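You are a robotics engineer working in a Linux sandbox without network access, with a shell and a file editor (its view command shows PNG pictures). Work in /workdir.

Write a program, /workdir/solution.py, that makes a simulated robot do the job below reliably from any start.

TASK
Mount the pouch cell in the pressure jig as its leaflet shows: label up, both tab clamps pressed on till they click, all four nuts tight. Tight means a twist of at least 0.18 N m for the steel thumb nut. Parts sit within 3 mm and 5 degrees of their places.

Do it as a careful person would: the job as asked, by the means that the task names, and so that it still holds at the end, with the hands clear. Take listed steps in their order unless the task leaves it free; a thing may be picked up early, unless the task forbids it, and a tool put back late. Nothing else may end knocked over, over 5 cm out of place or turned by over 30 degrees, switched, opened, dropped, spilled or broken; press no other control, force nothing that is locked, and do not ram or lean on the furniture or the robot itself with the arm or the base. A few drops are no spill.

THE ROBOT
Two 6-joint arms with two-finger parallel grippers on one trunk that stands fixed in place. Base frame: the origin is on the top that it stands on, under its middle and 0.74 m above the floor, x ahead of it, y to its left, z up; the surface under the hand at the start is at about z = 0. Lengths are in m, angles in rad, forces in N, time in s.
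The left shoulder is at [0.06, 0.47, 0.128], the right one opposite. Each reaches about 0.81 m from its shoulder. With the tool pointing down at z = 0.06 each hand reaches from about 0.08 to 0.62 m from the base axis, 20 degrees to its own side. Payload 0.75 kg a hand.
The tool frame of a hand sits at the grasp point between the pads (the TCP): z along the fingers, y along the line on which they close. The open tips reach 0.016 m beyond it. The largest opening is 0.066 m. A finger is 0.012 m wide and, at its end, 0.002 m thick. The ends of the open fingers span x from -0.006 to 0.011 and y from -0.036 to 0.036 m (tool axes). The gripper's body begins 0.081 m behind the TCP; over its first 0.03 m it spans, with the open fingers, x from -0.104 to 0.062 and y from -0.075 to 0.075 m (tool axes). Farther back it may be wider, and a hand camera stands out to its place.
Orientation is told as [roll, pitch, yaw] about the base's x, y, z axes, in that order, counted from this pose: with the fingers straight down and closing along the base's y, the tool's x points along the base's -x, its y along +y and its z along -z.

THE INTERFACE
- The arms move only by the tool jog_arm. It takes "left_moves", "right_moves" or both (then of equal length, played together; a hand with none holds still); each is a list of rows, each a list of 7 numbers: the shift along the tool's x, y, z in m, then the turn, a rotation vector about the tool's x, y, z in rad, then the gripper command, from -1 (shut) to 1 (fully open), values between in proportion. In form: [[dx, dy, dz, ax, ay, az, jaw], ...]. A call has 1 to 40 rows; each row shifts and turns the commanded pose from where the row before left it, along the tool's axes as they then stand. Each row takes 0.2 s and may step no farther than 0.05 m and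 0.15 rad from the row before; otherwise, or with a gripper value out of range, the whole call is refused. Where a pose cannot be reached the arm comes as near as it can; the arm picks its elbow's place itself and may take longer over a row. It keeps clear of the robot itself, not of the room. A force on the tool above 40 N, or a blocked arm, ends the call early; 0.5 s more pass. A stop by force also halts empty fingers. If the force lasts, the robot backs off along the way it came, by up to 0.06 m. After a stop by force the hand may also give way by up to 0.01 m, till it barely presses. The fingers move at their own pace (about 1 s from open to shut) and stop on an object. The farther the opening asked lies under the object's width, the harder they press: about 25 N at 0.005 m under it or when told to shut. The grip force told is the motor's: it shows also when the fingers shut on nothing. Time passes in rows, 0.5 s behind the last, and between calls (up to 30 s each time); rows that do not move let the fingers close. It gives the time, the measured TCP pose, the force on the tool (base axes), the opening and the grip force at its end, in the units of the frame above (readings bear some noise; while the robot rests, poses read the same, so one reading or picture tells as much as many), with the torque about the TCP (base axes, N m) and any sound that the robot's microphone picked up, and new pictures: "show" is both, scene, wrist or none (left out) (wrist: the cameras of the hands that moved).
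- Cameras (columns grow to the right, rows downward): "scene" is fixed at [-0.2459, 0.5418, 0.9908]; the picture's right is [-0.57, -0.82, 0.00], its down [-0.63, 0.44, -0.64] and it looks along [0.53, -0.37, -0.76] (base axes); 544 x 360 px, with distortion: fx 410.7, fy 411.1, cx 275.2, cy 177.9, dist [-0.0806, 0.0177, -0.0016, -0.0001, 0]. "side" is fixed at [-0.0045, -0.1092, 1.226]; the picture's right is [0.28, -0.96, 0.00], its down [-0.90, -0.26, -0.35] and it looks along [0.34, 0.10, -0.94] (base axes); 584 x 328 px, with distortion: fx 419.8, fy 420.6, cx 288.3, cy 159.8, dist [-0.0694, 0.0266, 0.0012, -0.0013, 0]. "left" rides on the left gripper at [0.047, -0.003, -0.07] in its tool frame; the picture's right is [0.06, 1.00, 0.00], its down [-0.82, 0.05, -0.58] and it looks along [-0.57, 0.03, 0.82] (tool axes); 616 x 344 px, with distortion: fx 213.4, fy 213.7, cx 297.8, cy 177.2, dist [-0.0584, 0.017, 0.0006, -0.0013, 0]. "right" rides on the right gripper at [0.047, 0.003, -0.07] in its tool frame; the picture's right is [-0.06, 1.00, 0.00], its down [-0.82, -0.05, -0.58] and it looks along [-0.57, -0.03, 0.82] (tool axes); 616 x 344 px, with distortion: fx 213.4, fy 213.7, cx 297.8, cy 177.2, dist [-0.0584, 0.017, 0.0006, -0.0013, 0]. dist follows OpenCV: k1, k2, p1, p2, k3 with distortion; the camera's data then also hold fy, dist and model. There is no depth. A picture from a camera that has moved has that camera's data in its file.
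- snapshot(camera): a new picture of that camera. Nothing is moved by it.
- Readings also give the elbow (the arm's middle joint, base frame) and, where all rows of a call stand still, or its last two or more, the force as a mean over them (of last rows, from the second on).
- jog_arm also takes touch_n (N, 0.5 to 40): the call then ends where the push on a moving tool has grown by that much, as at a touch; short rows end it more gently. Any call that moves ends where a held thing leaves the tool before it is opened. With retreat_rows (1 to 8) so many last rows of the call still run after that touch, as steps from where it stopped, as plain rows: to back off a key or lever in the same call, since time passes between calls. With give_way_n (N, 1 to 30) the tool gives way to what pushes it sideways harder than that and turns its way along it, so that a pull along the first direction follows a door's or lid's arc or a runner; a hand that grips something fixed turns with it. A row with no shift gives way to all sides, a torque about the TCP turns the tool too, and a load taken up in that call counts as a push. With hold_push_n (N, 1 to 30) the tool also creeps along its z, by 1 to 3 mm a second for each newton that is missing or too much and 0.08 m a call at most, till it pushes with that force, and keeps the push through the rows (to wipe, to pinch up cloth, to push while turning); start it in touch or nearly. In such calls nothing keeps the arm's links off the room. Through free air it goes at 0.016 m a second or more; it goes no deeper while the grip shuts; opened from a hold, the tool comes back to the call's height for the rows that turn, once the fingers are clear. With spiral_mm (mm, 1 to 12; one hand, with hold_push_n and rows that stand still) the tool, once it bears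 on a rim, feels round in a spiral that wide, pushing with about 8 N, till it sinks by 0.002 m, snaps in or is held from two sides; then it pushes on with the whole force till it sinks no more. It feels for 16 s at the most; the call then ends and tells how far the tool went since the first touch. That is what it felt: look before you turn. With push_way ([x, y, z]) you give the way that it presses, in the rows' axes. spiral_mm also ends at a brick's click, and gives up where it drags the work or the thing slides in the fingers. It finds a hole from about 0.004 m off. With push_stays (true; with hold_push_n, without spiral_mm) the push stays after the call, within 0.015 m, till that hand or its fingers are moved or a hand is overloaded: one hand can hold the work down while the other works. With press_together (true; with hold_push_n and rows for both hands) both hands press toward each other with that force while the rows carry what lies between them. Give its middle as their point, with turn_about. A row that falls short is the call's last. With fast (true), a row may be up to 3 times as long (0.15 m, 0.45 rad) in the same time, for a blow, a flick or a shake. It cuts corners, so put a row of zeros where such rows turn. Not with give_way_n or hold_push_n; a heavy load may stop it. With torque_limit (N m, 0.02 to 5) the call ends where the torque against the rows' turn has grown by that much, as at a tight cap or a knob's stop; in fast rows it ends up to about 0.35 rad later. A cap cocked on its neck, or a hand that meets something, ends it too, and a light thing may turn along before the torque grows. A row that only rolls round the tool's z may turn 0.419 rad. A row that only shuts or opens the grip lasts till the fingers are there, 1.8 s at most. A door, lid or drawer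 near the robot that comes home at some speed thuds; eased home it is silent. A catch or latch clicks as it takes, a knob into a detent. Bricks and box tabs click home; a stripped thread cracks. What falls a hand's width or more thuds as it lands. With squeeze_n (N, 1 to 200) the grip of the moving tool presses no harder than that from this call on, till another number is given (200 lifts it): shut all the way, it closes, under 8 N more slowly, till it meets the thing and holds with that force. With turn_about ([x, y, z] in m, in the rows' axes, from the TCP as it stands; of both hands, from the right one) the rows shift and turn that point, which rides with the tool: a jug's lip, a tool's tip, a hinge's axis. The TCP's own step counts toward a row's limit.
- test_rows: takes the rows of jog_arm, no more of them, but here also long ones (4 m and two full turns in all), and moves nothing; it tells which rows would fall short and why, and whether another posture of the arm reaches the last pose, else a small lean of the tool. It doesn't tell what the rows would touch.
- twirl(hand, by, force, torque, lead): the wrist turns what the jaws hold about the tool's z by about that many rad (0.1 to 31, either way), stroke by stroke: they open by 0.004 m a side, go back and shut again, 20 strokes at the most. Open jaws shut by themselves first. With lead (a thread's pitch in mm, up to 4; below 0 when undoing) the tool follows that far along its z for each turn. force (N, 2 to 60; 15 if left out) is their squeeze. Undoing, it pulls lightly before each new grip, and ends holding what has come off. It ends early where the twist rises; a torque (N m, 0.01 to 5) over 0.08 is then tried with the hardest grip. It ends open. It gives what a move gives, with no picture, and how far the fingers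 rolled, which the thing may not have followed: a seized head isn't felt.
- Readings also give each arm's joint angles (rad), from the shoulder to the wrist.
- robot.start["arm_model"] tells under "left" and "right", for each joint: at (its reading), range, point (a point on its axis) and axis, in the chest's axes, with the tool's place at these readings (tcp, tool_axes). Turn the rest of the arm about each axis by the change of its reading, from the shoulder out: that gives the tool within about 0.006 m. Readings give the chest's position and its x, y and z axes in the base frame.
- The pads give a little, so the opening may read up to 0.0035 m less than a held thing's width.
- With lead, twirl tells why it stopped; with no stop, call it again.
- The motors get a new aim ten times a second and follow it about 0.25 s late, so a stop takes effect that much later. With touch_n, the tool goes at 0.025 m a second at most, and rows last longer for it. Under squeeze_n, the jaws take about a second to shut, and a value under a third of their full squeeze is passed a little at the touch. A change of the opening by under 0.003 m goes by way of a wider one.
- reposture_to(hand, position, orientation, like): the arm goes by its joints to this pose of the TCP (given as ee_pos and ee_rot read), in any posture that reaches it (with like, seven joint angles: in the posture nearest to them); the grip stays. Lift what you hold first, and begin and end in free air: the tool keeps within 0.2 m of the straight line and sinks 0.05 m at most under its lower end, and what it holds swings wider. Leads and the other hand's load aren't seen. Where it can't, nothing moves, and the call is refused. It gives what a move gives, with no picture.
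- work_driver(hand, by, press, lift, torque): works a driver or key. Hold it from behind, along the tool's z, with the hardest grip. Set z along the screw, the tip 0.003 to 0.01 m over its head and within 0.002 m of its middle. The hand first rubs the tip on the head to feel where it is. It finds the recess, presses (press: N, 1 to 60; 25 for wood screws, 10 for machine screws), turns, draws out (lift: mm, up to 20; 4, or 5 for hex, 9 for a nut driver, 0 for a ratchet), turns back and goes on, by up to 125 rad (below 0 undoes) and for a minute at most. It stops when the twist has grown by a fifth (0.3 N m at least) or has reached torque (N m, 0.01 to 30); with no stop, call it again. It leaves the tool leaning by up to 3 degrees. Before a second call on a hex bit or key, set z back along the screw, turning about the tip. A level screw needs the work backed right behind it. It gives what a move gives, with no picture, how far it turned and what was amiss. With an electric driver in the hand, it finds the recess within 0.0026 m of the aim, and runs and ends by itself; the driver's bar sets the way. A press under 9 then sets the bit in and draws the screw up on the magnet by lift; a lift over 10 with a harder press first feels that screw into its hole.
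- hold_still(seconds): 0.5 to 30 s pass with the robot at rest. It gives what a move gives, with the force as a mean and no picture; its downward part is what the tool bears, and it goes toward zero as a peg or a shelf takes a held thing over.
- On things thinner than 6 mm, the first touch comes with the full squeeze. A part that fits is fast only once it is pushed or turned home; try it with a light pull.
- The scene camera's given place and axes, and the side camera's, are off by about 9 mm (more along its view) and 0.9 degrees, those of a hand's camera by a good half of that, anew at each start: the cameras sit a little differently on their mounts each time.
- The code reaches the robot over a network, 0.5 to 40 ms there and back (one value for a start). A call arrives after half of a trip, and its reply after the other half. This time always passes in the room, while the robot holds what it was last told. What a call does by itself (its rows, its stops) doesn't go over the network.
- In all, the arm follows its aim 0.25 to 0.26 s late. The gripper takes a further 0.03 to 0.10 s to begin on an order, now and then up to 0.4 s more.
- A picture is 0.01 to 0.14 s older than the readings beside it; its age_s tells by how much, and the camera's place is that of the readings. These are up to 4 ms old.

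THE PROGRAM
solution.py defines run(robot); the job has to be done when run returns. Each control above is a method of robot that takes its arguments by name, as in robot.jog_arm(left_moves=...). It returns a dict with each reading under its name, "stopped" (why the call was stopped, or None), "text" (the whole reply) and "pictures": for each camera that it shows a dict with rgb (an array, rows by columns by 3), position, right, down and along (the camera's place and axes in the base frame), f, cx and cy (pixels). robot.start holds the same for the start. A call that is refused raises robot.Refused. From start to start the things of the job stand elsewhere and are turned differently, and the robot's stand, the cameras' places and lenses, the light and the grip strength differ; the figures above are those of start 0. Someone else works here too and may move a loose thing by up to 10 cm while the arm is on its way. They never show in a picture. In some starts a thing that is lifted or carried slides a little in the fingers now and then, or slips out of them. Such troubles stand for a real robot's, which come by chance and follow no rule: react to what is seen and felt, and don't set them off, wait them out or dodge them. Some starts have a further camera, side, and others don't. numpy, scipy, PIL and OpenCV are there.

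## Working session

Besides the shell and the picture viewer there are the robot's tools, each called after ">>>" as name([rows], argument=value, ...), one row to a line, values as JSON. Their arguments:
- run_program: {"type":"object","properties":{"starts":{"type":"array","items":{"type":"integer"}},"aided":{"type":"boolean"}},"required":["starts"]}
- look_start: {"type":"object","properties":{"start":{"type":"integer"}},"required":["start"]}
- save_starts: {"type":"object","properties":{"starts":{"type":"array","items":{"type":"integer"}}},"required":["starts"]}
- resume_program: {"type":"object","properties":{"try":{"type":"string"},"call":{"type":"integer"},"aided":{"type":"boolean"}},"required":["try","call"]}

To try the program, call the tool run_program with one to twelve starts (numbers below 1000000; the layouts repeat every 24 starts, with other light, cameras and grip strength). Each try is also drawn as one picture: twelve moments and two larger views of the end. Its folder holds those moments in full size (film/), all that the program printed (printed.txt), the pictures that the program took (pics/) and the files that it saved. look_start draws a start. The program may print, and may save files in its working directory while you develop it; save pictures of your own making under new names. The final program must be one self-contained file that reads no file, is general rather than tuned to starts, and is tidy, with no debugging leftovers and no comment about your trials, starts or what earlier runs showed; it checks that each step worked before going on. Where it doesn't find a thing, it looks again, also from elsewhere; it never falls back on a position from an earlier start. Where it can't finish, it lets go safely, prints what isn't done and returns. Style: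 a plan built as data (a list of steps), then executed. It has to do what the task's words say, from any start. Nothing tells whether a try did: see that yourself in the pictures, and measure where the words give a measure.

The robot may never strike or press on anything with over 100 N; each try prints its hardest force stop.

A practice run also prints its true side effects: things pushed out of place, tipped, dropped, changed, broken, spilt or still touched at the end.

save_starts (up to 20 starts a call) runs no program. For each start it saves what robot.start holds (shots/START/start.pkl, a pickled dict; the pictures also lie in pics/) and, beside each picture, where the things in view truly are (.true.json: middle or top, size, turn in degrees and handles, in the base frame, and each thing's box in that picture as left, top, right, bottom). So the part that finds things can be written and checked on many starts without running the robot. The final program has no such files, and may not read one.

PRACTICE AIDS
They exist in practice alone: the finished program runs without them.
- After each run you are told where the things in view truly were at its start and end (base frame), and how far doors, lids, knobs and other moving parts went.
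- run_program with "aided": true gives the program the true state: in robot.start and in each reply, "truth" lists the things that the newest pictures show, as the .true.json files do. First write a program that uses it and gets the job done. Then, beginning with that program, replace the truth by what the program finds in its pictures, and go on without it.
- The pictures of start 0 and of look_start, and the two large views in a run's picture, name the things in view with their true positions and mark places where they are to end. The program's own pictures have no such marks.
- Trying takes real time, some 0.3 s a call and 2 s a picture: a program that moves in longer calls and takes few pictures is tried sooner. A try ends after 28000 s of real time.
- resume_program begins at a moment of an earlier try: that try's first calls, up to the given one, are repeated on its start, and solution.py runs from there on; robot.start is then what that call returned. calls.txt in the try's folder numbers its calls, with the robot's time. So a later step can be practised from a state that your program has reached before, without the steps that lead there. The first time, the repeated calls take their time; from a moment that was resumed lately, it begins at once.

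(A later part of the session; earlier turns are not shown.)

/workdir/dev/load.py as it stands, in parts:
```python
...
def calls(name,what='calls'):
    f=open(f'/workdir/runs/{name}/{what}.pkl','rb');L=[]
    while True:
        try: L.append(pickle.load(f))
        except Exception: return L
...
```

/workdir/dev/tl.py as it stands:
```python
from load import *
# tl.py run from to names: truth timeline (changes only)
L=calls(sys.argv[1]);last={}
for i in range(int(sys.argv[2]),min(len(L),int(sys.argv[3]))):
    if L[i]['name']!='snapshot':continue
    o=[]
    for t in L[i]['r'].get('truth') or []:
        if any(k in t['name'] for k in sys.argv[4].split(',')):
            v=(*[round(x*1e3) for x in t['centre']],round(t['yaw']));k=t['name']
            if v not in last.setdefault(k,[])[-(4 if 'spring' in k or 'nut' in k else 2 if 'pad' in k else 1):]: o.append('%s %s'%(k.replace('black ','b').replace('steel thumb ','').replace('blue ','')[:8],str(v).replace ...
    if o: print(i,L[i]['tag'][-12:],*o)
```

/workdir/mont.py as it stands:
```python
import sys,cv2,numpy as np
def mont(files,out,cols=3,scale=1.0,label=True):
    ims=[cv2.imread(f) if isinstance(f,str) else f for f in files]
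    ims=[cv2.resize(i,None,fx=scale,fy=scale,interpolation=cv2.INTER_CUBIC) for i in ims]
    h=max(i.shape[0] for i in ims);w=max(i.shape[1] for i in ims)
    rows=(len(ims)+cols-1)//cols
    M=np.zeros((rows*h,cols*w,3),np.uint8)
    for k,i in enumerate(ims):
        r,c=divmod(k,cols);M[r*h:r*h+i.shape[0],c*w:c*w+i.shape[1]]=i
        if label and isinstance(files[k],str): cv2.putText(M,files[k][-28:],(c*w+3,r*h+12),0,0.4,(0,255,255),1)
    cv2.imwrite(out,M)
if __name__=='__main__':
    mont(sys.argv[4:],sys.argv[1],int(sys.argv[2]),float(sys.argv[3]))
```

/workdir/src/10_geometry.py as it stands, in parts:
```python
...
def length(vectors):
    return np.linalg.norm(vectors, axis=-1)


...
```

View /workdir/v/a.png

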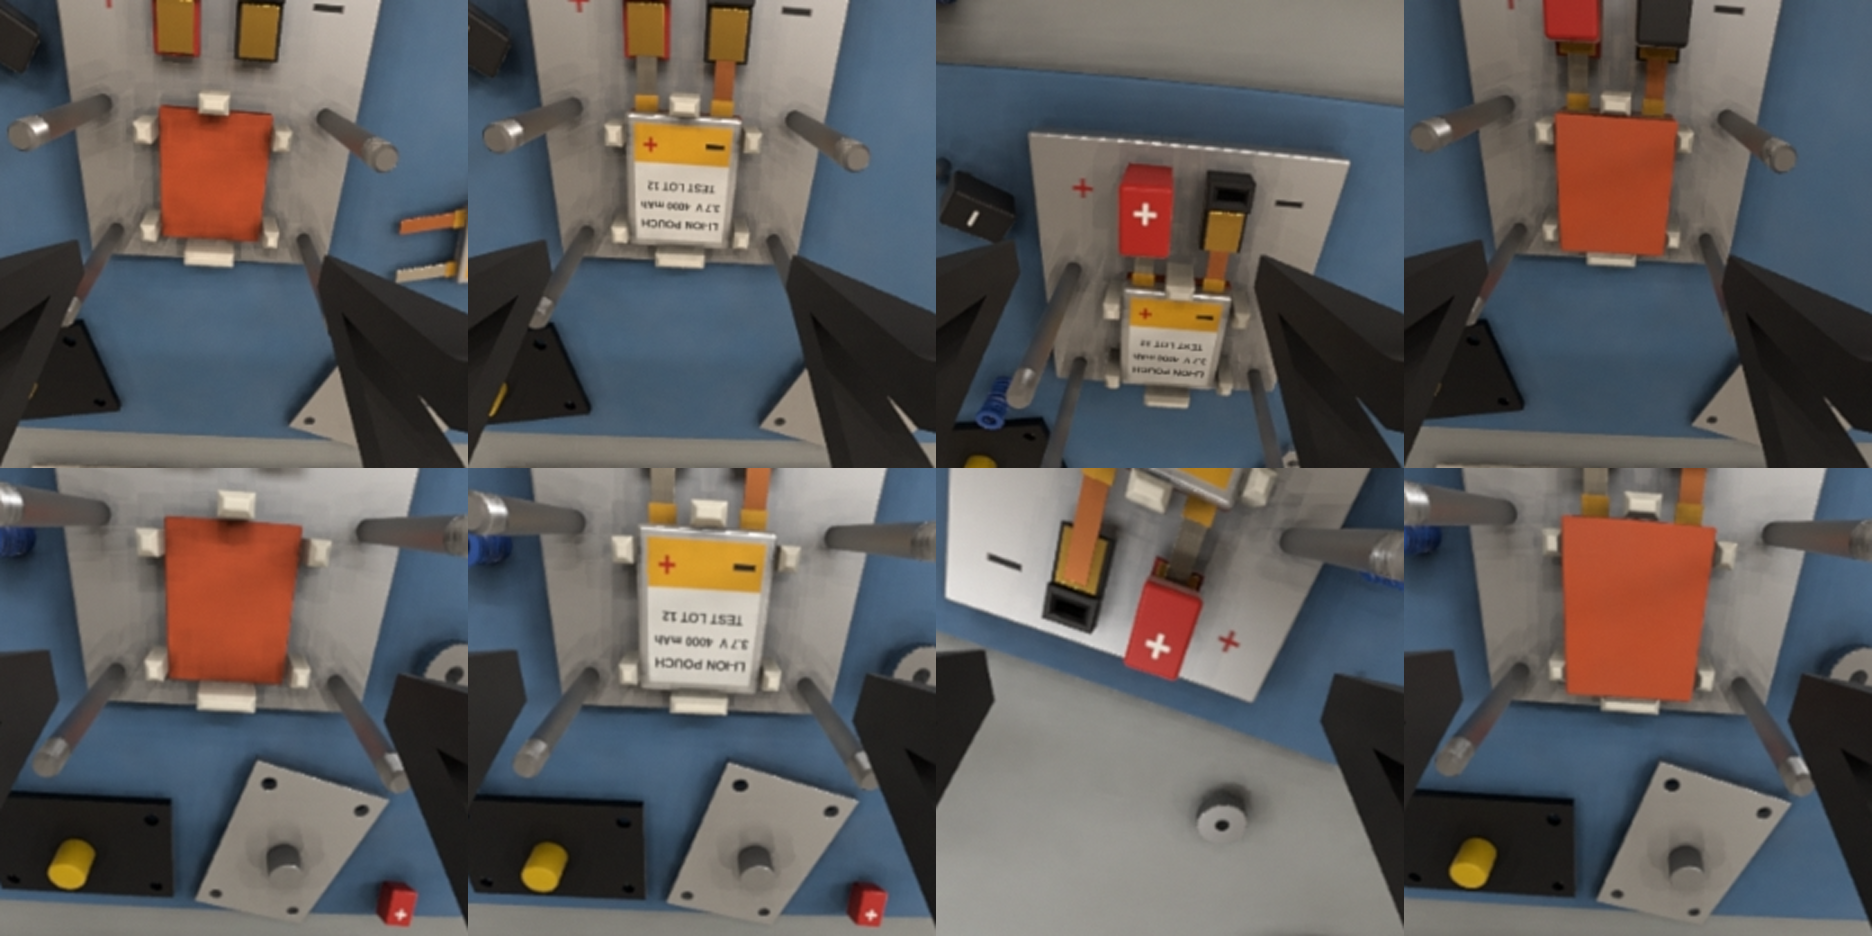

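```bash
cd /workdir && cat src/25_parts.py src/50_plan.py
```

```text
@functools.cache
def fingers(opening_mm):
    """Both fingers in the tool frame."""
    pieces = []
    for side in (-1, 1):
        tip, root = (side * (opening_mm / 2 + np.array(y)) for y in ((0, 1.2), (4.8, 25)))
        pieces += [block("black", (-20, 19.3), root, (-38, 15.5), top=((-1, 9), tip)),
                   block("black", (-26, 21), root, (-49, -38), top=((-20, 19.3), root)),
                   block("black", (-26, 27), root, (-80, -52))]
    return Shape(*pieces)


@functools.cache
def hand(opening_mm):
    """The fingers with their rail, the camera, the bracket opposite it and the motor."""
    hulls = [block("black", span(0, 25), side * (opening_mm / 2 + np.array([3, 25])), (-48, 15.5),
                   top=((-2, 9.5), side * (opening_mm / 2 + np.array([0, 1.5])))) for side in (-1, 1)]
    return Shape(*hulls, *fingers(opening_mm).pieces[2::3], block("black", span(0, 29), span(0, 75), (-111, -78)),
                 block("black", (28, 63), span(0, 12), (-111, -64)),
                 block("black", (-108, -28), span(0, 23), (-115, -84), top=((-83, -28), span(0, 23))),
                 block("black", (-110, 45), span(0, 40), (-150, -111)), barrel("black", (0, 0), 45, (-240, -150)))


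POSTS = [(-50, -30), (50, 30), (50, -30), (-50, 30)]
POST_HEIGHT = 83
MAT_TOP = 6 * MM
MAT_HALF = np.array([165, 290]) * MM
FOOT_HALF = 106 * MM        # of the eight-sided plate on which the arm stands; it is about as high as the mat
PINCH_DEPTH = 11.5 * MM
FINGERTIP = np.array([4, 0, 15.5]) * MM
WORK_AREA = (0.0, -0.18), (0.68, 0.56)


def robot_shape(shoulder):
    """The foot of the arm and the camera pole."""
    return Shape(barrel("black", shoulder[:2] / MM, 100, (0, 5)), barrel("black", shoulder[:2] / MM, 58, (0, 180)),
                 barrel("black", (0, 0), 52, (0, 40)), barrel("black", (0, 0), 36, (0, 250)))


def mat_shape():
    return Shape(block("mat", span(0, 164.6), span(0, 289.6), (0, 6)),
                 *[block("black", span(100, 20), span(y, 16), (6, 16)) for y in (235, -220)],
                 *[barrel("steel", (-125, y), 3, (6, 21)) for y in (-110, -160, -210, -260)])


def jig_shape():
    pieces = [block("metal", span(0, 64.8), (-89.8, 44.8), (-12.5, 0)),
              block("metal", span(0, 12), (31, 39), (0, 22)), block("metal", span(0, 6), (-39, -31), (0, 22))]
    for x, y in POSTS:
        pieces += [barrel("steel", (x, y), 3.85, (0, POST_HEIGHT - 0.4)),
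                   block("metal", np.sign(x) * np.array([26, 33]), np.sign(y) * np.array([17.5, 26.5]), (0, 22))]
    for side, colour in ((1, "red"), (-1, "black")):
        pieces += [block(colour, span(16 * side, 8.85), (-69.2, -50.5), (0, 11)),
                   block(colour, span(16 * side, 8.85), (-81, -69.2), (0, 14)),
                   block("brass", span(16 * side, 7.1), (-68.3, -50.8), (11, 12.2)),
                   patch(colour, span(44 * side, 5.4), span(-70, 1.1), 0)]
    return Shape(*pieces)


def cell_shape():
    pieces = [block("metal", span(0, 24.8), span(0, 29.7), (0.8, 9.5)),
              patch("white", span(0, 22), (-10, 26), 10), patch("amber", span(0, 22), (-26, -10), 10)]
    for side, colour in ((1, "metal"), (-1, "copper")):
        pieces += [patch(colour, span(16 * side, 4.4), (-66, -36), 4.7),
                   patch("amber", span(16 * side, 5.4), (-36, -30.5), 5)]
    return Shape(*pieces)


def plate_shape(colour, knob, height):
    return Shape(block(colour, span(0, 61.9), span(0, 41.9), (0.3, 8)), barrel(knob, (0, 0), 11, (8, height - 0.4)),
                 *[disc("hole", post, 4.55, 8) for post in POSTS])


def clamp_shape(colour):
    marks = [patch("white", span(0, 4.2), span(-2.8, 0.9), 18)]
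    if colour == "red":
        marks.append(patch("white", span(0, 0.9), span(-2.8, 4.2), 18))
    return Shape(block(colour, span(0, 9.1), span(0, 13), (0.5, 17.5)),
                 block("brass", span(0, 5), (-8, -5), (-9, 0.5)), *marks)


def spring_shape():
    return Shape(barrel("blue", (0, 0), 7.8, (0.3, 29.7)), *[disc("hole", (0, 0), 4.5, z) for z in (0, 30)])


def post_tip_shape():
    return Shape(barrel("steel", (0, 0), 3.85, (72, POST_HEIGHT - 0.4)))


def nut_shape():
    """A knurled head on a narrow collar."""
    return Shape(barrel("mirror", (0, 0), 13.9, (3.8, 13.7)), barrel("mirror", (0, 0), 8.5, (0.1, 3.8)),
                 disc("metal", (0, 0), 13.7, 14), disc("metal", (0, 0), 13.7, 3.6),
                 *[disc("hole", (0, 0), 4.15, z) for z in (0, 14)])


@dataclass
class Pinch:
    """Where the fingers close on a part, in mm."""
    point: tuple
    axis: int               # the part's axis along which they close; None for any way across something round
    width: float
    ahead: float = 3.5      # where the point comes on the tool's x axis
    mounts: bool = True     # whether the part can be mounted when held so


@dataclass(eq=False)
class Kind:
    name: str
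    count: int
    shape: Shape
    period: float               # the turn about its z axis after which it is the same again; 0 if round
    pinches: tuple = ()
    ways: tuple = ((0, 0),)     # the ways it can lie, the handiest first, as (axis, degrees) from upright
    foot: float = 0.0           # how far its lowest edge is above what it stands on
    flips: bool = False         # whether it is the same upside down

    @functools.cache
    def lying(self, axis, degrees):
        """Its pose when it lies tipped so on the origin."""
        tipped = about(axis, degrees * DEG)
        skin = self.shape.skin @ tipped.T
        return frame([*-(skin.min(0) + skin.max(0))[:2] / 2, self.foot - skin[:, 2].min()], tipped)

    def rests(self):
        """Poses on the origin for each way to lie and to be turned."""
        for axis, degrees in self.ways:
            pose = self.lying(axis, degrees)
            period = 2 * np.pi if degrees % 180 else self.period
            count = int(period * length(carry(pose, self.shape.skin)[:, :2]).max() / (8 * MM)) + 1
            for yaw in np.arange(count) * period / count:
                yield turned(yaw) @ pose

    def righted(self, pose):
        """The same pose; for a round kind, told with its x axis level and, if it flips, its z axis upward."""
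        if self.period:
            return pose
        axis = pose[:3, 2] * (-1 if self.flips and pose[2, 2] < 0 else 1)
        level = unit(np.cross(axis + 1e-9, UP))
        return (frame(carry(pose, self.shape.middle), np.c_[level, np.cross(axis, level), axis])
                @ frame(-self.shape.middle))

    def spins(self):
        """The turns about its z axis that leave it the same."""
        return [turned(yaw) for yaw in np.arange(0, 6.28, self.period or 15 * DEG)]


CLAMP_PINCHES = (Pinch((0, -3, 10), 0, 18.5), Pinch((0, 3, 10), 0, 18.5), Pinch((0, 0, 10), 1, 26.5),
                 Pinch((0, 5, 9), 2, 18), Pinch((0, -6, 4.5), 2, 27))
CLAMP_WAYS = ((0, -25), (0, 90), (0, -90), (1, 90), (1, -90), (0, 180))
FLAT_PINCHES = (Pinch((0, 0, 6), 0, 50, ahead=1.3), *[Pinch((0, y, 5.5), 0, 50, mounts=False) for y in (-17, 17)],
                *[Pinch((x, 0, 5.5), 1, 60, mounts=False) for x in (-13, 0, 13)])
KNOB_PINCHES = (Pinch((0, 0, 15), None, 22),)
NUT_PINCH = Pinch((0, 0, 7), None, 28, ahead=3)
MAT = Kind("kit mat", 1, mat_shape(), 2 * np.pi)
JIG = Kind("jig base", 1, jig_shape(), 2 * np.pi, foot=3.5 * MM)
TOP_PLATE = Kind("top plate", 1, plate_shape("black", "yellow", 30), np.pi, KNOB_PINCHES)
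PRESSURE_PLATE = Kind("pressure plate", 1, plate_shape("metal", "metal", 27), np.pi, KNOB_PINCHES)
CELL = Kind("pouch cell", 1, cell_shape(), 2 * np.pi, FLAT_PINCHES)
PAD = Kind("silicone pad", 2, Shape(block("orange", span(0, 24.9), span(0, 29.9), (0.4, 7.7))), np.pi,
           FLAT_PINCHES)
RED_CLAMP = Kind("red tab clamp", 1, clamp_shape("red"), 2 * np.pi, CLAMP_PINCHES, CLAMP_WAYS)
BLACK_CLAMP = Kind("black tab clamp", 1, clamp_shape("black"), 2 * np.pi, CLAMP_PINCHES, CLAMP_WAYS)
SPRING = Kind("spring", 4, spring_shape(), 0, (Pinch((0, 0, 15), None, 16), Pinch((0, 0, 15), 2, 30)),
              ((0, 0), (0, 90)), flips=True)
NUT = Kind("thumb nut", 4, nut_shape(), 0, (NUT_PINCH, Pinch((0, 0, 7), 2, 14)), ((0, 0), (0, 33), (0, 90), (0, 180)))
KINDS = [JIG, TOP_PLATE, PRESSURE_PLATE, CELL, PAD, RED_CLAMP, SPRING, BLACK_CLAMP, NUT]


# ---------------------------------------------------------------- choosing grips

WIDEST = 0.066
POKING = 0.004              # the opening with which the fingertips press on something
STEEPEST = 56 * DEG
LIFT = 0.04
SQUEEZE = 0.008             # so far under a part's width the fingers press their hardest
WAIST_ROOM = 0.075          # the open hand is kept this far from the arm's upright axis,
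FOOT_ROOM = 0.115, 0.093    # and out of a drum of this radius and height round it
LEAFLET_SLANT = 60 * DEG    # it leans back from somewhere behind the mat
CLUTTER_HEIGHT = 0.085      # allowed for on either side of the mat


@dataclass
class Grip:
    taking: np.ndarray      # the tool's pose in the part's frame before the fingers close
    hold: np.ndarray        # the same once they have closed and drawn the part square
    width: float
    gape: float             # the opening with which the fingers come down
    end: np.ndarray         # the part's pose where it is let go
    cost: float             # how awkward it is to take the part so


@functools.cache
def holds(kind):
    """All ways to hold a kind: the tool poses in its frame, the widths, and which of them serve to mount it."""
    found = []
    for pinch in kind.pinches:
        square = about(2, np.pi / 2 * (not pinch.axis)) @ about(0, np.pi / 2 * (pinch.axis == 2))
        spins = [turned(yaw) for yaw in np.arange(0, 360, 15 if pinch.axis is None else 360) * DEG]
        flips = [0] if len(spins) > 1 else [0, np.pi]
        for spin, flip, pitch in itertools.product(spins, flips, np.arange(0, 360, 5) * DEG):
            pose = (spin @ frame(MM * np.array(pinch.point), square @ about(1, pitch) @ about(2, flip))
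                    @ frame((-pinch.ahead * MM, 0, -PINCH_DEPTH)))
            if hand(round(pinch.width) + 6).distance(carry(inverse(pose), kind.shape.skin)).min() > 1.5 * MM:
                found.append((pose, pinch.width * MM, pinch.mounts and pose[2, 2] < -0.999))
    return [np.array(column) for column in zip(*found)]


class Planner:
    """Weighs tool poses by reach, slant and room round the hand."""

    def __init__(self, rig, bench, part):
        self.rig, self.bench, self.part, self.mat, self.floor = rig, bench, part, bench.mat.pose, bench.floor
        skins = np.vstack([body.skin for body in bench.bodies if body is not part])
        self.obstacles = skins[skins[:, 2] > MAT_TOP + 0.5 * MM]
        on_mat = carry(inverse(self.mat), (part or bench.mat).skin)
        self.fence = np.maximum(MAT_HALF + MM * np.array([25, 38]),
                                [on_mat[:, 0].max() + 15 * MM, np.abs(on_mat[:, 1]).max() + 3 * MM])

    def room(self, tool, gape):
        """How near the hand comes to things, to the table, or to what may stand beyond the mat."""
        shape = hand(round(gape / MM))
        points = carry(tool, shape.points)
        height = points[:, 2] - self.floor(points - MM * np.sign(points - self.mat[:3, 3]))
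        q = self.rig.joints(tool, 0.0)
        if q is None or height.min() < 0.5 * MM:
            return -np.inf
        x, y, z = carry(inverse(self.mat), points).T
        inside = np.minimum(self.fence[0] - x + z / np.tan(LEAFLET_SLANT),
                            np.maximum(self.fence[1] - np.abs(y), z - CLUTTER_HEIGHT))
        near = self.obstacles[length((self.obstacles - tool[:3, 3])[:, :2]) < 0.1 + 1.5 * self.obstacles[:, 2]]
        spread = carry(self.rig.kinematics.forward(q), hand(round(WIDEST / MM)).points)
        radii = self.rig.kinematics.distance(spread)
        from_foot = np.maximum(radii - FOOT_ROOM[0], spread[:, 2] - FOOT_ROOM[1]).min()
        return min(inside.min(), radii.min() - WAIST_ROOM, from_foot, height[shape.points[:, 2] < -0.05].min(),
                   shape.distance(carry(inverse(tool), near)).min() if len(near) else 1,
                   *(solid.distance(carry(inverse(pose), points[shape.points[:, 2] > -0.02])).min()
                     for solid, pose in self.bench.near(tool[:3, 3], 0.04, self.part, self.bench.mat)))

    def passage(self, tool, gape, load):
        """The room round the hand and, if `load` gives its pose in the tool frame, round the held part."""
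        room = min(self.room(tool, gape), tool[2, 3] - 22 * MM)
        if load is not None:
            part = Body(self.part.kind, tool @ load)
            near = self.obstacles[length(self.obstacles - part.middle) < 0.12]
            room = min(room, part.skin[:, 2].min() - MAT_TOP, *np.sort(part.distance(near))[:1])
        return room

    def mishaps_near(self, tool):
        return sum(length((tool - other)[:3, 3] * [1, 1, 0.3]) < 0.025
                   and length(rotvec(tool[:3, :3].T @ other[:3, :3])) < 0.4 for other in self.bench.mishaps)

    def strain(self, tool):
        """The cost of a pose for the arm alone; it has to be reached from above."""
        q = self.rig.joints(tool)
        if q is None or self.rig.joints(shifted(tool, LIFT * UP), 0.07) is None:
            return np.inf
        return ((lean(tool) / (30 * DEG)) ** 2 + (tool[2, 1] / 0.25) ** 2 + 0.15 * q[5] ** 2 + 0.3 * q[3] ** 2
                + 0.6 * (q[2] < 0.65) + 3 * self.mishaps_near(tool))

    def viewpoints(self):
        """Three tool poses close over the part, with the camera on different sides of it."""
        middle = self.part.middle
        for pitch, roll, distance, side in sorted(
                itertools.product(np.arange(-45, 70, 5) * DEG, (0, -0.3, 0.3), (0.08, 0.11, 0.14), (0, -1, 1)),
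                key=lambda choice: np.abs(choice) @ [1, 1.5, 8, 0.3]):
            over = pointing_down(middle, self.rig.kinematics.bearing(middle), pitch, roll) @ frame((0, 0, -distance))
            poses = [over @ turned(side + turn * (1.9 - 0.7 * abs(side))) for turn in (-1, 0, 1)]
            if (all(self.rig.joints(pose) is not None and not self.mishaps_near(pose) for pose in poses)
                    and all(self.room(pose, WIDEST) > 12 * MM for pose in poses)):
                return poses
        raise Trouble(f"the {self.part.kind.name} cannot be looked at closely")

    def poke(self, top):
        """The best tool pose that has the shut fingertips on a spot."""
        tools = [top @ pointing_down(np.zeros(3), yaw, pitch) @ frame(-FINGERTIP)
                 for yaw in np.arange(0, 360, 45) * DEG for pitch in (0, -0.2, 0.2)]
        cost, tool = min(((self.strain(tool) + crowding(self.room(tool, POKING)), tool) for tool in tools), key=first)
        if cost == np.inf:
            raise Trouble(f"there is no room to press on the {self.part.kind.name}")
        return tool

    def choose(self, ends, straight, skew=0.0):
        """The best grip with which the part can be taken and brought to one of the (pose, cost) ends.

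        With a skew the fingers come down turned by that angle, and turn the part as they close.
        """
        poses, widths, mounting = holds(self.part.kind)
        squared = frame(self.part.middle) @ turned(skew) @ shifted(self.part.pose, -self.part.middle)
        tools = squared @ poses
        usable = (tools[:, 2, 2] < -np.cos(STEEPEST)) & (np.abs(tools[:, 2, 1]) < 0.5) & (mounting | (not straight))
        lopsided = (length(poses[:, :3] @ (0, 0, PINCH_DEPTH, 1) - self.part.kind.shape.middle) / 0.015) ** 2
        best, least = None, 50.0
        for strain, i in sorted((self.strain(tools[i]) + lopsided[i], i) for i in np.flatnonzero(usable)):
            options = [(cost + self.strain(end @ poses[i]), end) for end, cost in ends
                       if strain + cost < least and (end @ poses[i])[2, 2] < -np.cos(STEEPEST)]
            options = sorted(options, key=first)[:6]
            if not options or strain + options[0][0] >= least:
                continue
            taking, tool, gape = self.approach(tools[i], widths[i] + 0.02 * abs(skew),
                                               -tools[i][:3, 2] if straight else UP)
            hold = inverse(squared) @ tool
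            for cost, end in options:
                cost += strain + taking
                if cost < least and (cost := cost + crowding(self.room(end @ hold, widths[i] + 4 * MM))) < least:
                    best, least = Grip(inverse(self.part.pose) @ tool, hold, widths[i], gape, end,
                                       strain + taking + 10 * abs(skew)), cost
        return best

    def detour(self):
        """The best grip with which to take the part and set it down handily."""
        ends, grips = self.stopovers(next(self.free_spots())), []
        for skew in (0.0, -0.25, 0.25, -0.45, 0.45):
            if all(grip.cost > 10 * abs(skew) + 4 for grip in grips) and (grip := self.choose(ends, False, skew)):
                grips.append(grip)
        return min(grips, key=lambda grip: grip.cost, default=None)

    def approach(self, tool, width, upward):
        """The cost, pose and opening for a pinch; where room is short it is taken higher and opened less."""
        best = (np.inf, tool, width)
        for (rise, shallow), (slack, narrow) in itertools.product(((0, 0), (1.6, 0.7), (3.2, 2.5)),
                                                                  ((15, 0), (10, 0.3), (6, 1))):
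            if shallow + narrow < best[0] and width + slack * MM < WIDEST + MM:
                raised, gape = shifted(tool, rise * MM * upward), width + slack * MM
                best = min(best, (shallow + narrow + crowding(self.room(raised, gape)), raised, gape), key=first)
        return best

    def stopovers(self, spot, *more):
        """(pose, cost) for each way to let the part go just over a spot so that it can be taken better."""
        kind = self.part.kind
        (axis, handiest), *others = kind.ways
        ways = [(kind.lying(axis, degrees), 0) for degrees in {0, handiest / 2, handiest, 180 * kind.flips}]
        ways += [(kind.lying(axis, degrees), 13 if degrees < 180 else 32) for axis, degrees in others]
        ends = [(frame(spot + MM * UP) @ turned(yaw) @ pose, cost)
                for pose, cost in [*ways, *more] for yaw in np.arange(0, 360, 30) * DEG]
        return [(end, cost + min(self.uprighting(end), 12) if lean(end) > 70 * DEG else cost) for end, cost in ends]

    def uprighting(self, pose):
        """The cost of the slanted grip with which the part can be set upright from a lying pose."""
        tool = (pointing_down(carry(pose, self.part.kind.shape.middle), np.arctan2(pose[1, 2], pose[0, 2]), -45 * DEG)
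                @ frame((-3.5 * MM, 0, -PINCH_DEPTH)))
        return self.strain(tool) + crowding(self.room(tool, 0.04))

    def landing(self, grip):
        """The best pose in which to set the part down as it is now held."""
        as_held = shifted(self.part.pose, -np.array([*self.part.middle[:2], self.part.skin[:, 2].min()]))
        best, least = None, np.inf
        for spot in self.free_spots():
            options = []
            for end, cost in self.stopovers(spot, (as_held, 34)):
                lowest = carry(end @ grip.hold, hand(round(grip.width / MM) + 4).points)[:, 2].min()
                drop = max(0, spot[2] + MM - lowest)
                options.append((cost + drop / MM + self.strain(end @ grip.hold), shifted(end, drop * UP)))
            for cost, end in sorted(options, key=first):
                if cost < least and (cost := cost + crowding(self.room(end @ grip.hold, grip.width + 4 * MM))) < least:
                    best, least = end, cost
            if least < 25:
                break
        if best is None:
            raise Trouble(f"there is no room to set the {self.part.kind.name} down")
        return best

    def free_spots(self):
        """A few level places within easy reach, far from all things and near the part; the best first."""
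        grid = np.array([[x, y, 0] for x in np.arange(0.1, 0.5, 0.01) for y in np.arange(0, 0.48, 0.01)])
        gap = cKDTree(self.obstacles[:, :2]).query(grid[:, :2])[0]
        tall = cKDTree(self.obstacles[self.obstacles[:, 2] > 0.05, :2]).query(grid[:, :2])[0]
        edge = np.abs((np.abs(carry(inverse(self.mat), grid)[:, :2]) - MAT_HALF).max(1))
        reach = self.rig.kinematics.distance(grid)
        worth = (np.minimum(gap, 0.06) + 0.5 * np.minimum(tall, 0.12) - 0.06 * length(grid - self.part.middle)
                 - (edge < 0.028) - (reach > 0.5) - (reach < 0.22))
        for _ in range(3):
            spot = grid[np.argmax(worth)]
            yield spot + self.floor(spot) * UP
            worth -= length(grid - spot) < 0.05


def crowding(room):
    return 5 * np.exp(-room / (2.5 * MM)) + 0.5 * np.exp(-room / (10 * MM)) if room > -1.5 * MM else np.inf


def first(pair):
    return pair[0]
```

```bash
cd /workdir && for p in 72 88 90; do grep -B9 -A1 "held thing left.*one$" runs/033_start$p/log.txt | grep -v TROUBLE | cut -c1-140; echo; done; cat dev/tq.py
```

```text
  closed 25.0 23.9N
  hold [-0.  -0.8 -0.3] [ 0.  -0.1 -0. ] 0.65/0.65 n1 open 25.0 [426]
  hold [0.2 0.  0. ] [-0.4 -0.5  0. ] 0.58/0.58 n1 open 25.0 [428]
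 inspect thumb nut [489.1 241.1  14.7] moved [-1.4  0.7 -2.2] lean 0 score 0.79
 plan 0.1 None
  confirm [-0.   0.1  0. ] 0.75
  confirm [ 0.  -0.3  0.2] 0.64
   settle 0.7 [ 0.1  0.6 -0.6] bias [ 1.5  0.9 -0.9]
  closed 25.1 23.2N
   STOP [446] stopped in row 8 (left hand): the held thing left the tool; the commanded pose is now the measured one

  jig [-0.3 -0.6 -0. ] [0.  0.  0.2] 0.36 0.36 0.36
 VERIFY 1 [-0.4 -0.5 -0.5] [ 0.   0.2 -0.3] 0.70 [576]
== screw on nut 1 [576] 878.9 23:25
 inspect thumb nut [283.9  59.5  15. ] moved [ 0.   0.1 -0. ] lean 0 score 0.72
 plan 0.3 None
  confirm [0.  0.  0.2] 0.64
  confirm [-0.1 -0.1  0.2] 0.60
   settle 0.9 [-0.2  0.2 -0.7] bias [0.2 0.3 0.4]
  closed 24.8 21.9N
   STOP [592] stopped in row 8 (left hand): the held thing left the tool; the commanded pose is now the measured one
  jig [ 0.2  0.6 -0. ] [-0.   0.  -0.2] 0.45 0.45 0.45
 inspect thumb nut [283.3  62.7  15.2] moved [0.7 4.2 0.4] lean 0 score 0.70
 plan 0.5 None
  confirm [0.1 0.1 0.1] 0.64
  confirm [ 0.  -0.1  0.2] 0.58
   settle 0.8 [-0.5 -0.5 -0.5] bias [ 0.4  0.1 -0.4]
  closed 27.0 22.9N
   STOP [617] stopped in row 8 (left hand): the held thing left the tool; the commanded pose is now the measured one

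   turn [50. 30.] 3.52 of 3.5 lim 0.12 False z 73.50 T 0.070 op 25.0 [2.8 0.4 8.9] [4.7, -4.7, 0.8]
== screw on nut 3 [494] 813.8 23:25
 inspect thumb nut [199.4 349.4   8.8] moved [ 0.1  0.  -0.4] lean 0 score 0.69
 plan 0.7 None
  confirm [ 0.2 -0.2  0. ] 0.50
  confirm [ 0.1 -0.1  0.1] 0.59
   settle 0.9 [-0.1 -0.  -0. ] bias [-0.7  0.6 -1.3]
  closed 27.0 31.6N
  hold [-0.3 -0.4  0.2] [-1.   0.8 -0. ] 0.63/0.63 n1 open 27.0 [511]
   STOP [512] stopped in row 7 (left hand): the held thing left the tool; the commanded pose is now the measured one

from load import *
import re
L=calls(sys.argv[1]);np.set_printoptions(precision=3)
for i in range(int(sys.argv[2]),min(len(L),int(sys.argv[3]))):
    if L[i]['name']=='snapshot':continue
    r=L[i]['r'];t=[l for l in r['text'].split('\n') if not re.match(r'(left_|right_|chest|t:|left joints allow)',l)]
    R=np.array(L[i]['kw'].get('left_moves',[[0]*7]))
    print(i,L[i]['name'][:3],len(R),R[:,:3].sum(0).round(4)*1e3,(np.array(r['left_ee_pos'])*1e3).round(),np.delete(r['left_joint angles'],2),' '.join(t)[:int(sys.argv[4]) if len(sys.argv)>4 else 300])
```

```bash
cd /workdir && grep -B12 -A8 "STOP \[64\]" runs/033_start72/log.txt | cut -c1-170; cd dev; python tq.py 033_start72 59 67 120; python tl.py 033_start72 56 90 "pad,jig base"
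```

```text
thumb nut [(array([136.6, 129.9]), 0.67), (array([ 73.4, 106.4]), 0.73), (array([119.1, -58.7]), 0.74), (array([507.7, -58.3]), 0.75)]
  jig [ 0.1 -0.1  0. ] [-0.  -0.   0.1] 0.60 0.60 0.60
== lay in the lower pad [43] 72.0 23:09
 inspect silicone pad [158.4 364.6   3.8] moved [ 0.2  0.2 -0.1] lean 0 score 0.79
 plan None (3.4, 20)
  confirm [-0.2 -0.2 -0. ] 0.86
  confirm [0.3 0.  0. ] 0.84
   settle 0.7 [-0.  -0.2  0.6] bias [-0.3  1.3 -0.3]
  closed 49.1 29.6N
  hold [ 0.1 -1.3 -2.3] [-8.1 -1.6 -0.3] 0.79/0.79 n1 open 49.1 [58]
  hold [ 0.5 -4.4 -8.8] [-27.1  -4.    1.2] 0.85/0.28 n20 open 49.1 [60]
  hold [-0.7 -0.5 -0.8] [-2.7  2.1  1. ] 0.79/0.79 n1 open 48.8 [62]
   STOP [64] stopped in row 4 (left hand): the force on the tool passed its limit at 48 N (the readings are from after the stop); the commanded pose is now the measured o
TROUBLE lay in the lower pad the arm did not get through: stopped in row 4 (left hand): the force on the tool passed its limit at 48 N (the readings are from after the st
  hold [ 0.  -0.1 -0.1] [-0.3  0.2  0.2] 0.79/0.79 n1 open 48.8 [68]
  jig [ 0.1 -0.1  0. ] [-0.  -0.  -0.1] 0.53 0.53 0.53
 inspect silicone pad [263.5 360.2   9.8] moved [  2.6   0.2 -31.1] lean 0 score 0.72
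 plan 0.2 None
  confirm [ 0.1  0.1 -0. ] 0.79
  confirm [ 0.2 -0.   0.2] 0.81
   settle 0.7 [-0.2 -0.1  0.5] bias [-0.2  0.1 -2. ]
59 jog 15 [-64.2 112.8 -44.4] [283. 362.  64.] [0.311 0.119 2.096 0.176 1.4   0.223] 
61 jog 19 [ 14.2  16.4 -26.4] [232. 346.  79.] [ 1.401 -0.059  2.555 -0.873  1.335 -0.73 ] 
63 jog 7 [-29.1   3.9  19. ] [233. 345.  46.] [ 1.438  0.094  2.597 -0.953  1.25  -0.52 ] 
64 jog 5 [-5.4  0.9  5.1] [234. 343.  46.] [ 1.435  0.093  2.599 -0.967  1.236 -0.527] stops so far: 1, the hardest at 48 N stopped in row 4 (left hand): the force on the tool passed its limit at 48 N (the r
65 jog 14 [ 97.6  -8.3 -63.2] [232. 345. 160.] [ 1.438 -0.309  2.463 -0.878  1.567 -0.956] stops so far: 1, the hardest at 48 N
66 rep 1 [0. 0. 0.] [232. 345. 160.] [ 1.438 -0.309  2.463 -0.876  1.567 -0.956] stops so far: 1, the hardest at 48 N
58 he lower pad jig base (307,212,56,14) silicone (108,233,4,-144) silicone (158,364,37,-3)
60 he lower pad silicone (260,361,42,92)
62 he lower pad silicone (108,233,4,-144) silicone (254,361,69,-59)
68 he lower pad silicone (108,232,4,-145) silicone (260,361,76,90)
75 he lower pad silicone (261,360,10,90)
77 he lower pad silicone (108,232,4,-145)
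79 he lower pad jig base (306,212,56,14)
```

```bash
cd /workdir && for s in 91 92 82 75; do echo "=== $s"; grep -B3 -A1 "TROUBLE" runs/033_start$s/log.txt | cut -c1-260; done; grep -B3 -A3 pop runs/033_start75/log.txt | cut -c1-200
```

```text
=== 91
 inspect pouch cell [359.  365.   10.8] moved [ 0.1  0.1 -0.4] lean 1 score 0.58
 plan 0.6 None
  confirm [ 1.2 -0.   0. ] 0.00
TROUBLE lay in the cell, label up the pouch cell is no longer where it was [77] ['lay_in', 'bring', 'fetch', 'take', 'confirm']
  jig [ 0.2  0.3 -0. ] [ 0.   0.  -0.1] 0.55 0.55 0.55
--
 inspect red tab clamp [163.8 383.5  14.3] moved [ 0.1  0.  -0.2] lean 25 score 0.48
 plan None (8.1, 15)
   STOP [164] chest axes: [[1.0, 0.0, 0.0], [0.0, 1.0, 0.0], [0.0, 0.0, 1.0]]
TROUBLE press on the red clamp the arm did not get through: out of reach [164] ['clip_on', 'bring', 'fetch', 'take', 'travel', 'swing', 'follow', 'play']
  jig [ 0.2  0.2 -0. ] [ 0. -0. -0.] 0.44 0.44 0.44
 inspect red tab clamp [163.7 383.7  14.1] moved [-0.   0.2 -0.1] lean 25 score 0.49
 plan None (6.9, 40)
   STOP [181] chest axes: [[1.0, 0.0, 0.0], [0.0, 1.0, 0.0], [0.0, 0.0, 1.0]]
TROUBLE press on the red clamp the arm did not get through: out of reach [181] ['clip_on', 'bring', 'fetch', 'take', 'travel', 'swing', 'follow', 'play']
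  jig [ 0.  -0.1  0. ] [-0.  0. -0.] 0.44 0.44 0.44
--
 plan None (4.9, 32)
  confirm [ 0.6 -0.8 -0.1] 0.40
  confirm [-0.2 -0.1 -0.1] 0.28
TROUBLE press on the black clamp the black tab clamp is no longer where it was [254] ['clip_on', 'bring', 'fetch', 'take', 'confirm']
  jig [ 0.2 -0.   0. ] [-0.   0.  -0.2] 0.40 0.40 0.40
--
  closed 48.9 32.4N
  hold [-0.3 -0.2 -0.2] [-0.   0.3 -0.2] 0.78/0.78 n1 open 48.9 [332]
  hold [ 0.   0.2 -6.4] [3. 0. 0.] 0.75/0.41 n20 open 48.9 [334]
TROUBLE lay in the upper pad the silicone pad has slid too far in the fingers [334] ['lay_in', 'bring', 'sight', 'insist_on_firm_hold']
  hold [ 0.  -0.  -0.2] [-0.4 -0.2  0.1] 0.73/0.73 n1 open 48.9 [338]
=== 92
  hold [-0.  -0.2  0.4] [-0.1 -0.8 -0.2] 0.49/0.49 n20 open 49.1 [201]
  hold [-0. -0.  0.] [-0.1 -0.   0. ] 0.49/0.49 n20 open 49.1 [203]
 inspect pouch cell [397.3 459.8  10.9] moved [ 0.  -0.5 -0.9] lean 1 score 0.57
TROUBLE lay in the cell, label up there is no way to grip the pouch cell [213] ['lay_in', 'bring', 'fetch']
  jig [ 0.9  2.  -0.4] [-1.   1.2  2. ] 0.33 0.33 0.37
--
  hold [0.  0.  0.5] [-0.1 -0.4  0.1] 0.49/0.49 n20 open 48.9 [330]
  hold [-0.  0. -0.] [0.  0.1 0. ] 0.49/0.49 n20 open 48.9 [332]
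 inspect pouch cell [397.8 461.2  11.1] moved [ 0.2 -0.3 -0.7] lean 1 score 0.59
TROUBLE lay in the cell, label up there is no way to grip the pouch cell [342] ['lay_in', 'bring', 'fetch']
  jig [1.5 2.6 0. ] [ 0.1 -0.   2.1] 0.39 0.39 0.39
--
 inspect thumb nut [32.5 83.   8.9] moved [ 0.5 -0.5 -0.1] lean 0 score 0.61
 plan 2.8 None
   STOP [941] chest axes: [[1.0, 0.0, 0.0], [0.0, 1.0, 0.0], [0.0, 0.0, 1.0]]
TROUBLE screw on nut 3 the arm did not get through: out of reach [941] ['screw_on', 'bring', 'fetch', 'take', 'travel', 'swing', 'follow', 'play']
  jig [ 0.1 -0.7 -0.6] [-0.3 -0.1  0.7] 0.41 0.41 0.43
=== 82
 plan 1.6 None
  confirm [ 0.1 -0.   0.2] 0.63
  confirm [-0.2 -0.   0.3] 0.34
TROUBLE screw on nut 1 the thumb nut is no longer where it was [452] ['screw_on', 'bring', 'fetch', 'take', 'confirm']
  jig [ 0.2  0.  -0. ] [ 0.   0.  -0.1] 0.44 0.44 0.44
--
 plan 4.4 None
  confirm [ 0.1 -0.5 -0. ] 0.53
  confirm [0.1 0.4 0.2] 0.34
TROUBLE screw on nut 1 the thumb nut is no longer where it was [473] ['screw_on', 'bring', 'fetch', 'take', 'confirm']
  jig [ 0.1  0.  -0. ] [ 0. -0.  0.] 0.45 0.45 0.45
=== 75
   HEARD ['pop'] [197]
   pressed [-0.4 -1.4  2.2] [-0.3, -0.3, 20.2]
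   pressed [ 0.3 -0.6  2.3] [0.0, -2.4, 26.5]
TROUBLE press on the black clamp the black tab clamp has not clicked onto its terminal [210] ['clip_on']
  jig [-0.1  0.2  0. ] [-0. -0. -0.] 0.39 0.39 0.39
   enter [0. 0.] [-0.3 -0.  -0.3] [-3.9, 5.3, -2.1]
   HEARD ['snap'] [196]
   clip [-0.1  0.1  0.5] [-3.9, 6.1, 3.3]
   HEARD ['pop'] [197]
   pressed [-0.4 -1.4  2.2] [-0.3, -0.3, 20.2]
   pressed [ 0.3 -0.6  2.3] [0.0, -2.4, 26.5]
TROUBLE press on the black clamp the black tab clamp has not clicked onto its terminal [210] ['clip_on']
--
  confirm [-0.4 -0.2 -0. ] 0.62
  confirm [0.1 0.  0. ] 0.58
   settle 0.9 [-0.1  0.2 -0.7] bias [ 0.3 -0.3 -0.6]
   HEARD ['pop'] [235]
  closed 17.9 21.7N
  hold [ 0.1  0.1 -0.5] [-0.6 -0.7 -0.5] 0.58/0.58 n1 open 17.9 [237]
  hold [-0.2  0.1 -0.1] [0.2 0.4 0.5] 0.67/0.67 n1 open 17.9 [239]
```

```bash
cd /workdir && sed -n '/== press on the red/,/== lay in the upper/p' runs/033_start75/log.txt | tail -52 | cut -c1-120; cd dev; python tl.py 033_start75 140 275 "clamp,jig base,cell"; python tq.py 033_start75 194 211 60
```

```text
== press on the black clamp [150] 224.8 23:10
 inspect black tab clamp [400.3  95.3  20. ] moved [-0.5  0.3  0.1] lean 25 score 0.45
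 plan None (0.4, 0)
  confirm [ 0.3 -0.2 -0.1] 0.31
  confirm [ 0.2 -0.1 -0. ] 0.35
   settle 0.7 [-0.5 -0.   0.1] bias [-0.2 -1.4  0.7]
  closed 18.1 23.9N
  hold [-0.1 -0.1  0.3] [0.5 0.3 1.6] 0.70/0.70 n1 open 18.1 [165]
  hold [ 0.2  0.1 -0.4] [-1.2 -0.3 -1. ] 0.64/0.64 n1 open 18.1 [167]
 inspect black tab clamp [169.2  -0.2  14.5] moved [-0.3  0.7 -0.3] lean 25 score 0.47
 plan 2.0 None
  confirm [-0.1  0.6  0.2] 0.66
  confirm [-0.1  0.1  0.2] 0.65
   settle 0.8 [-0.3  0.4 -1.3] bias [ 1.  -1.8  2.1]
  closed 17.9 21.1N
  hold [-0.   0.1  0.1] [ 0.2 -0.4  0.8] 0.67/0.67 n1 open 17.9 [187]
  hold [ 0.1  0.1 -0.1] [ 0.6 -0.2  0.2] 0.66/0.66 n1 open 17.9 [189]
  bare 0.57
  jig [ 0.1 -0.3  0. ] [-0.  0. -0.] 0.40 0.40 0.40
  hold [ 0.1 -0.1 -0.1] [-0.3 -0.2  0.1] 0.69/0.69 n1 open 17.9 [191]
   settle 0.9 [-0.5 -0.   0. ] bias [-0.9 -1.4  0.2]
   enter [0. 0.] [-0.3 -0.  -0.3] [-3.9, 5.3, -2.1]
   HEARD ['snap'] [196]
   clip [-0.1  0.1  0.5] [-3.9, 6.1, 3.3]
   HEARD ['pop'] [197]
   pressed [-0.4 -1.4  2.2] [-0.3, -0.3, 20.2]
   pressed [ 0.3 -0.6  2.3] [0.0, -2.4, 26.5]
TROUBLE press on the black clamp the black tab clamp has not clicked onto its terminal [210] ['clip_on']
  jig [-0.1  0.2  0. ] [-0. -0. -0.] 0.39 0.39 0.39
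 inspect black tab clamp [299.4 243.   45.3] moved [ 0.5 -0.4  0.5] lean 1 score 0.60
 plan 2.2 None
  confirm [-0.4 -0.2 -0. ] 0.62
  confirm [0.1 0.  0. ] 0.58
   settle 0.9 [-0.1  0.2 -0.7] bias [ 0.3 -0.3 -0.6]
   HEARD ['pop'] [235]
  closed 17.9 21.7N
  hold [ 0.1  0.1 -0.5] [-0.6 -0.7 -0.5] 0.58/0.58 n1 open 17.9 [237]
  hold [-0.2  0.1 -0.1] [0.2 0.4 0.5] 0.67/0.67 n1 open 17.9 [239]
  bare 0.45
  jig [-0.   0.3 -0. ] [0.  0.  0.2] 0.46 0.46 0.46
  hold [ 0.4 -0.2  0.2] [-0.2 -1.1 -0.8] 0.66/0.66 n1 open 17.9 [241]
   settle 0.8 [-0.4  0.   0.1] bias [-0.4 -1.1 -0.5]
   enter [0. 0.] [-0.   0.1  0.7] [0.3, 0.4, -0.9]
   HEARD ['snap'] [245]
   clip [ 0.1 -0.1  0.7] [-3.6, 4.1, 4.1]
   clip + [ 0.1 -0.1  0.6] [-2.4, 2.6, 9.4]
   clip + [ 0.1 -0.1  0.7] [-3.2, 4.0, 8.9]
   clip + [ 0.1 -0.2  0.6] [-0.8, -0.6, 18.4]
   HEARD ['snap'] [249]
  jig [-0.3  0.  -0. ] [ 0. -0.  0.] 0.44 0.44 0.44
 VERIFY 1 [-0.1  0.1  0.1] [-0.9 -0.1  0.6] 0.71 [252]
== lay in the upper pad [252] 371.3 23:12
150 he red clamp jig base (288,202,56,-180) pouch ce (288,199,35,180) btab cla (406,104,16,-142) red tab  (272,248,41,-179)
165  black clamp btab cla (406,103,52,-141)
167  black clamp btab cla (176,5,51,-150)
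173  black clamp btab cla (177,5,10,-149)
187  black clamp btab cla (178,5,45,-149)
189  black clamp btab cla (303,248,80,-180)
191  black clamp btab cla (305,248,58,-180)
216  black clamp btab cla (304,248,41,180) red tab  (272,248,40,179)
237  black clamp btab cla (304,248,77,180) red tab  (271,248,40,179)
239  black clamp btab cla (305,248,78,-179)
241  black clamp btab cla (304,248,56,-180)
252  black clamp btab cla (304,248,41,-179) red tab  (272,248,41,-179)
194 jog 6 [ 0.1 -0.1  0.8] [304. 247.  65.] [ 0.771  0.045  2.089 -0.065  0.99   2.304] 
195 jog 5 [0.3 0.3 8.5] [304. 247.  57.] [ 0.771  0.063  2.101 -0.066  0.96   2.304] 
196 jog 4 [0.1 0.3 4. ] [305. 247.  55.] [ 0.771  0.065  2.107 -0.066  0.951  2.307] heard: snap
197 jog 2 [0. 0. 0.] [305. 247.  55.] [ 0.77   0.065  2.107 -0.063  0.948  2.3  ] heard: pop
198 jog 8 [ -1.1  -3.5 -52. ] [305. 248. 105.] [ 0.771 -0.024  2.023 -0.061  1.119  2.299] 
199 jog 2 [0. 0. 0.] [304. 248. 105.] [ 0.771 -0.024  2.023 -0.058  1.119  2.299] 
200 jog 9 [ 3.2 -5.1  8. ] [309. 243.  98.] [ 0.764  0.007  2.014 -0.047  1.1   -0.056] 
201 jog 5 [ 0.2 -1.1 20. ] [308. 244.  77.] [ 0.764  0.04   2.047 -0.045  1.038 -0.056] 
202 jog 8 [ 0.3 -0.2 11. ] [308. 243.  69.] [ 0.764  0.054  2.061 -0.044  1.011 -0.058] 
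203 jog 4 [ 4.2 -0.7  6.4] [307. 243.  69.] [ 0.764  0.052  2.065 -0.044  1.007 -0.058] 
204 jog 9 [ -5.4   4.4 -77.5] [308. 244. 135.] [ 0.764 -0.037  1.93  -0.045  1.232 -0.058] 
205 jog 2 [0. 0. 0.] [308. 244. 135.] [ 0.764 -0.037  1.93  -0.045  1.232 -0.058] 
206 jog 3 [ 0.6 -2.1 40. ] [309. 243.  97.] [ 0.764  0.012  2.011 -0.045  1.103 -0.054] 
207 jog 5 [ 0.1 -1.1 20. ] [308. 243.  77.] [ 0.763  0.042  2.047 -0.047  1.035 -0.056] 
208 jog 8 [ 0.8 -0.2 11. ] [308. 244.  70.] [ 0.759  0.052  2.063 -0.044  1.009 -0.061] 
209 jog 4 [ 7.6 -1.2 11.4] [308. 244.  69.] [ 0.759  0.051  2.066 -0.044  1.005 -0.061] 
210 jog 9 [ -8.3   4.8 -82.7] [309. 246. 135.] [ 0.761 -0.038  1.932 -0.049  1.236 -0.054] 
```

```bash
cd /workdir/dev && python - <<'E'
from load import *
import re
for d in sorted(glob.glob('/workdir/runs/033_*')):
    r=d.split('/')[-1];L=calls(r);o=[];last=None
    for i,c in enumerate(L):
        T=c['r'].get('truth') or [] if c['name']=='snapshot' else []
        J=[t for t in T if t['name']=='jig base'];R=[t for t in T if t['name'].startswith('red')]
        if J and R and R[0]['centre'][2]>.035 and length((R[0]['centre']-J[0]['centre'])[:2])<.06 and R[0]['centre'][2]<.045:
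            y=(R[0]['yaw']-J[0]['yaw']+180)%360-180
            if last is None or abs(y-last)>1: o.append('%d %s:%d'%(i,c['tag'][-9:],y));last=y
    print(r,*o,'end',y)
E
grep -n "CONVINCING =" ../src/*; grep -E "jig|TROUBLE|==| plan" ../runs/033_start92/log.txt | head -50 | cut -c1-120
```

```text
== look the table over [0] 0.0 23:02
jig base [(array([140.8, 182.9]), 0.52)]
  jig [ 0.2 -0.4 -0.9] [-0.4 -0.2 -0.1] 0.49 0.49 0.53
== lay in the lower pad [43] 71.7 23:10
 plan None (2.7, 25)
 plan 0.3 None
  jig [-0.1 -0.   0. ] [ 0. -0.  0.] 0.63 0.63 0.63
  jig [ 0.3  0.1 -0. ] [ 0.  -0.   0.2] 0.60 0.60 0.60
== lay in the cell, label up [92] 143.2 23:11
 plan None (0.2, 1)
 plan None (0.1, 1)
 plan None (0.1, 1)
 plan None (0.1, 1)
 plan None (0.1, 1)
TROUBLE lay in the cell, label up there is no way to grip the pouch cell [213] ['lay_in', 'bring', 'fetch']
  jig [ 0.9  2.  -0.4] [-1.   1.2  2. ] 0.33 0.33 0.37
 plan None (0.1, 1)
 plan None (0.1, 0)
 plan None (0.1, 0)
 plan None (0.1, 1)
 plan None (0.1, 0)
TROUBLE lay in the cell, label up there is no way to grip the pouch cell [342] ['lay_in', 'bring', 'fetch']
  jig [1.5 2.6 0. ] [ 0.1 -0.   2.1] 0.39 0.39 0.39
 plan None (1.0, 4)
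 plan 1.3 None
  jig [ 0.1  0.  -0. ] [-0.   0.  -0.1] 0.58 0.58 0.58
  jig [-0.   0.1  0. ] [ 0.  -0.   0.1] 0.47 0.47 0.47
== press on the red clamp [402] 563.0 23:18
 plan 1.6 None
  jig [-0.1  0.2  0. ] [-0.   0.  -0.1] 0.46 0.46 0.46
  jig [ 0.1 -0.1 -0. ] [ 0. -0.  0.] 0.44 0.44 0.44
  jig [ 0.3 -0.1 -0. ] [-0.  0. -0.] 0.44 0.44 0.44
  jig [-0.2 -0.   0. ] [ 0. -0.  0.] 0.44 0.44 0.44
  jig [-0.1 -0.1  0. ] [-0.  0. -0.] 0.42 0.42 0.42
  jig [0.  0.2 0. ] [ 0. -0.  0.] 0.45 0.45 0.45
  jig [ 0.2 -0.1 -0. ] [ 0. -0.  0.] 0.44 0.44 0.44
  jig [-0.   0.1  0. ] [-0.  0. -0.] 0.44 0.44 0.44
  jig [-0.1  0.   0. ] [ 0.  -0.   0.4] 0.40 0.40 0.40
== press on the black clamp [482] 683.9 23:21
 plan 1.8 None
  jig [ 0.3 -0.  -0. ] [-0.   0.  -0.1] 0.42 0.42 0.42
  jig [-0. -0.  0.] [ 0.  -0.   0.1] 0.42 0.42 0.42
== lay in the upper pad [512] 726.2 23:22
 plan 0.2 None
  jig [-0.2  0.1  0. ] [-0.  0. -0.] 0.60 0.60 0.60
  jig [ 0.2 -0.2 -0. ] [ 0.  -0.   0.2] 0.45 0.45 0.45
== put on the pressure plate [538] 764.9 23:23
 plan 0.6 None
  jig [-0.1 -0.   0. ] [-0.   0.  -0.1] 0.52 0.52 0.52
== put on spring 1 [568] 812.2 23:23Traceback (most recent call last):
  File "<stdin>", line 8, in <module>
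TypeError: unsupported operand type(s) for -: 'list' and 'list'
```

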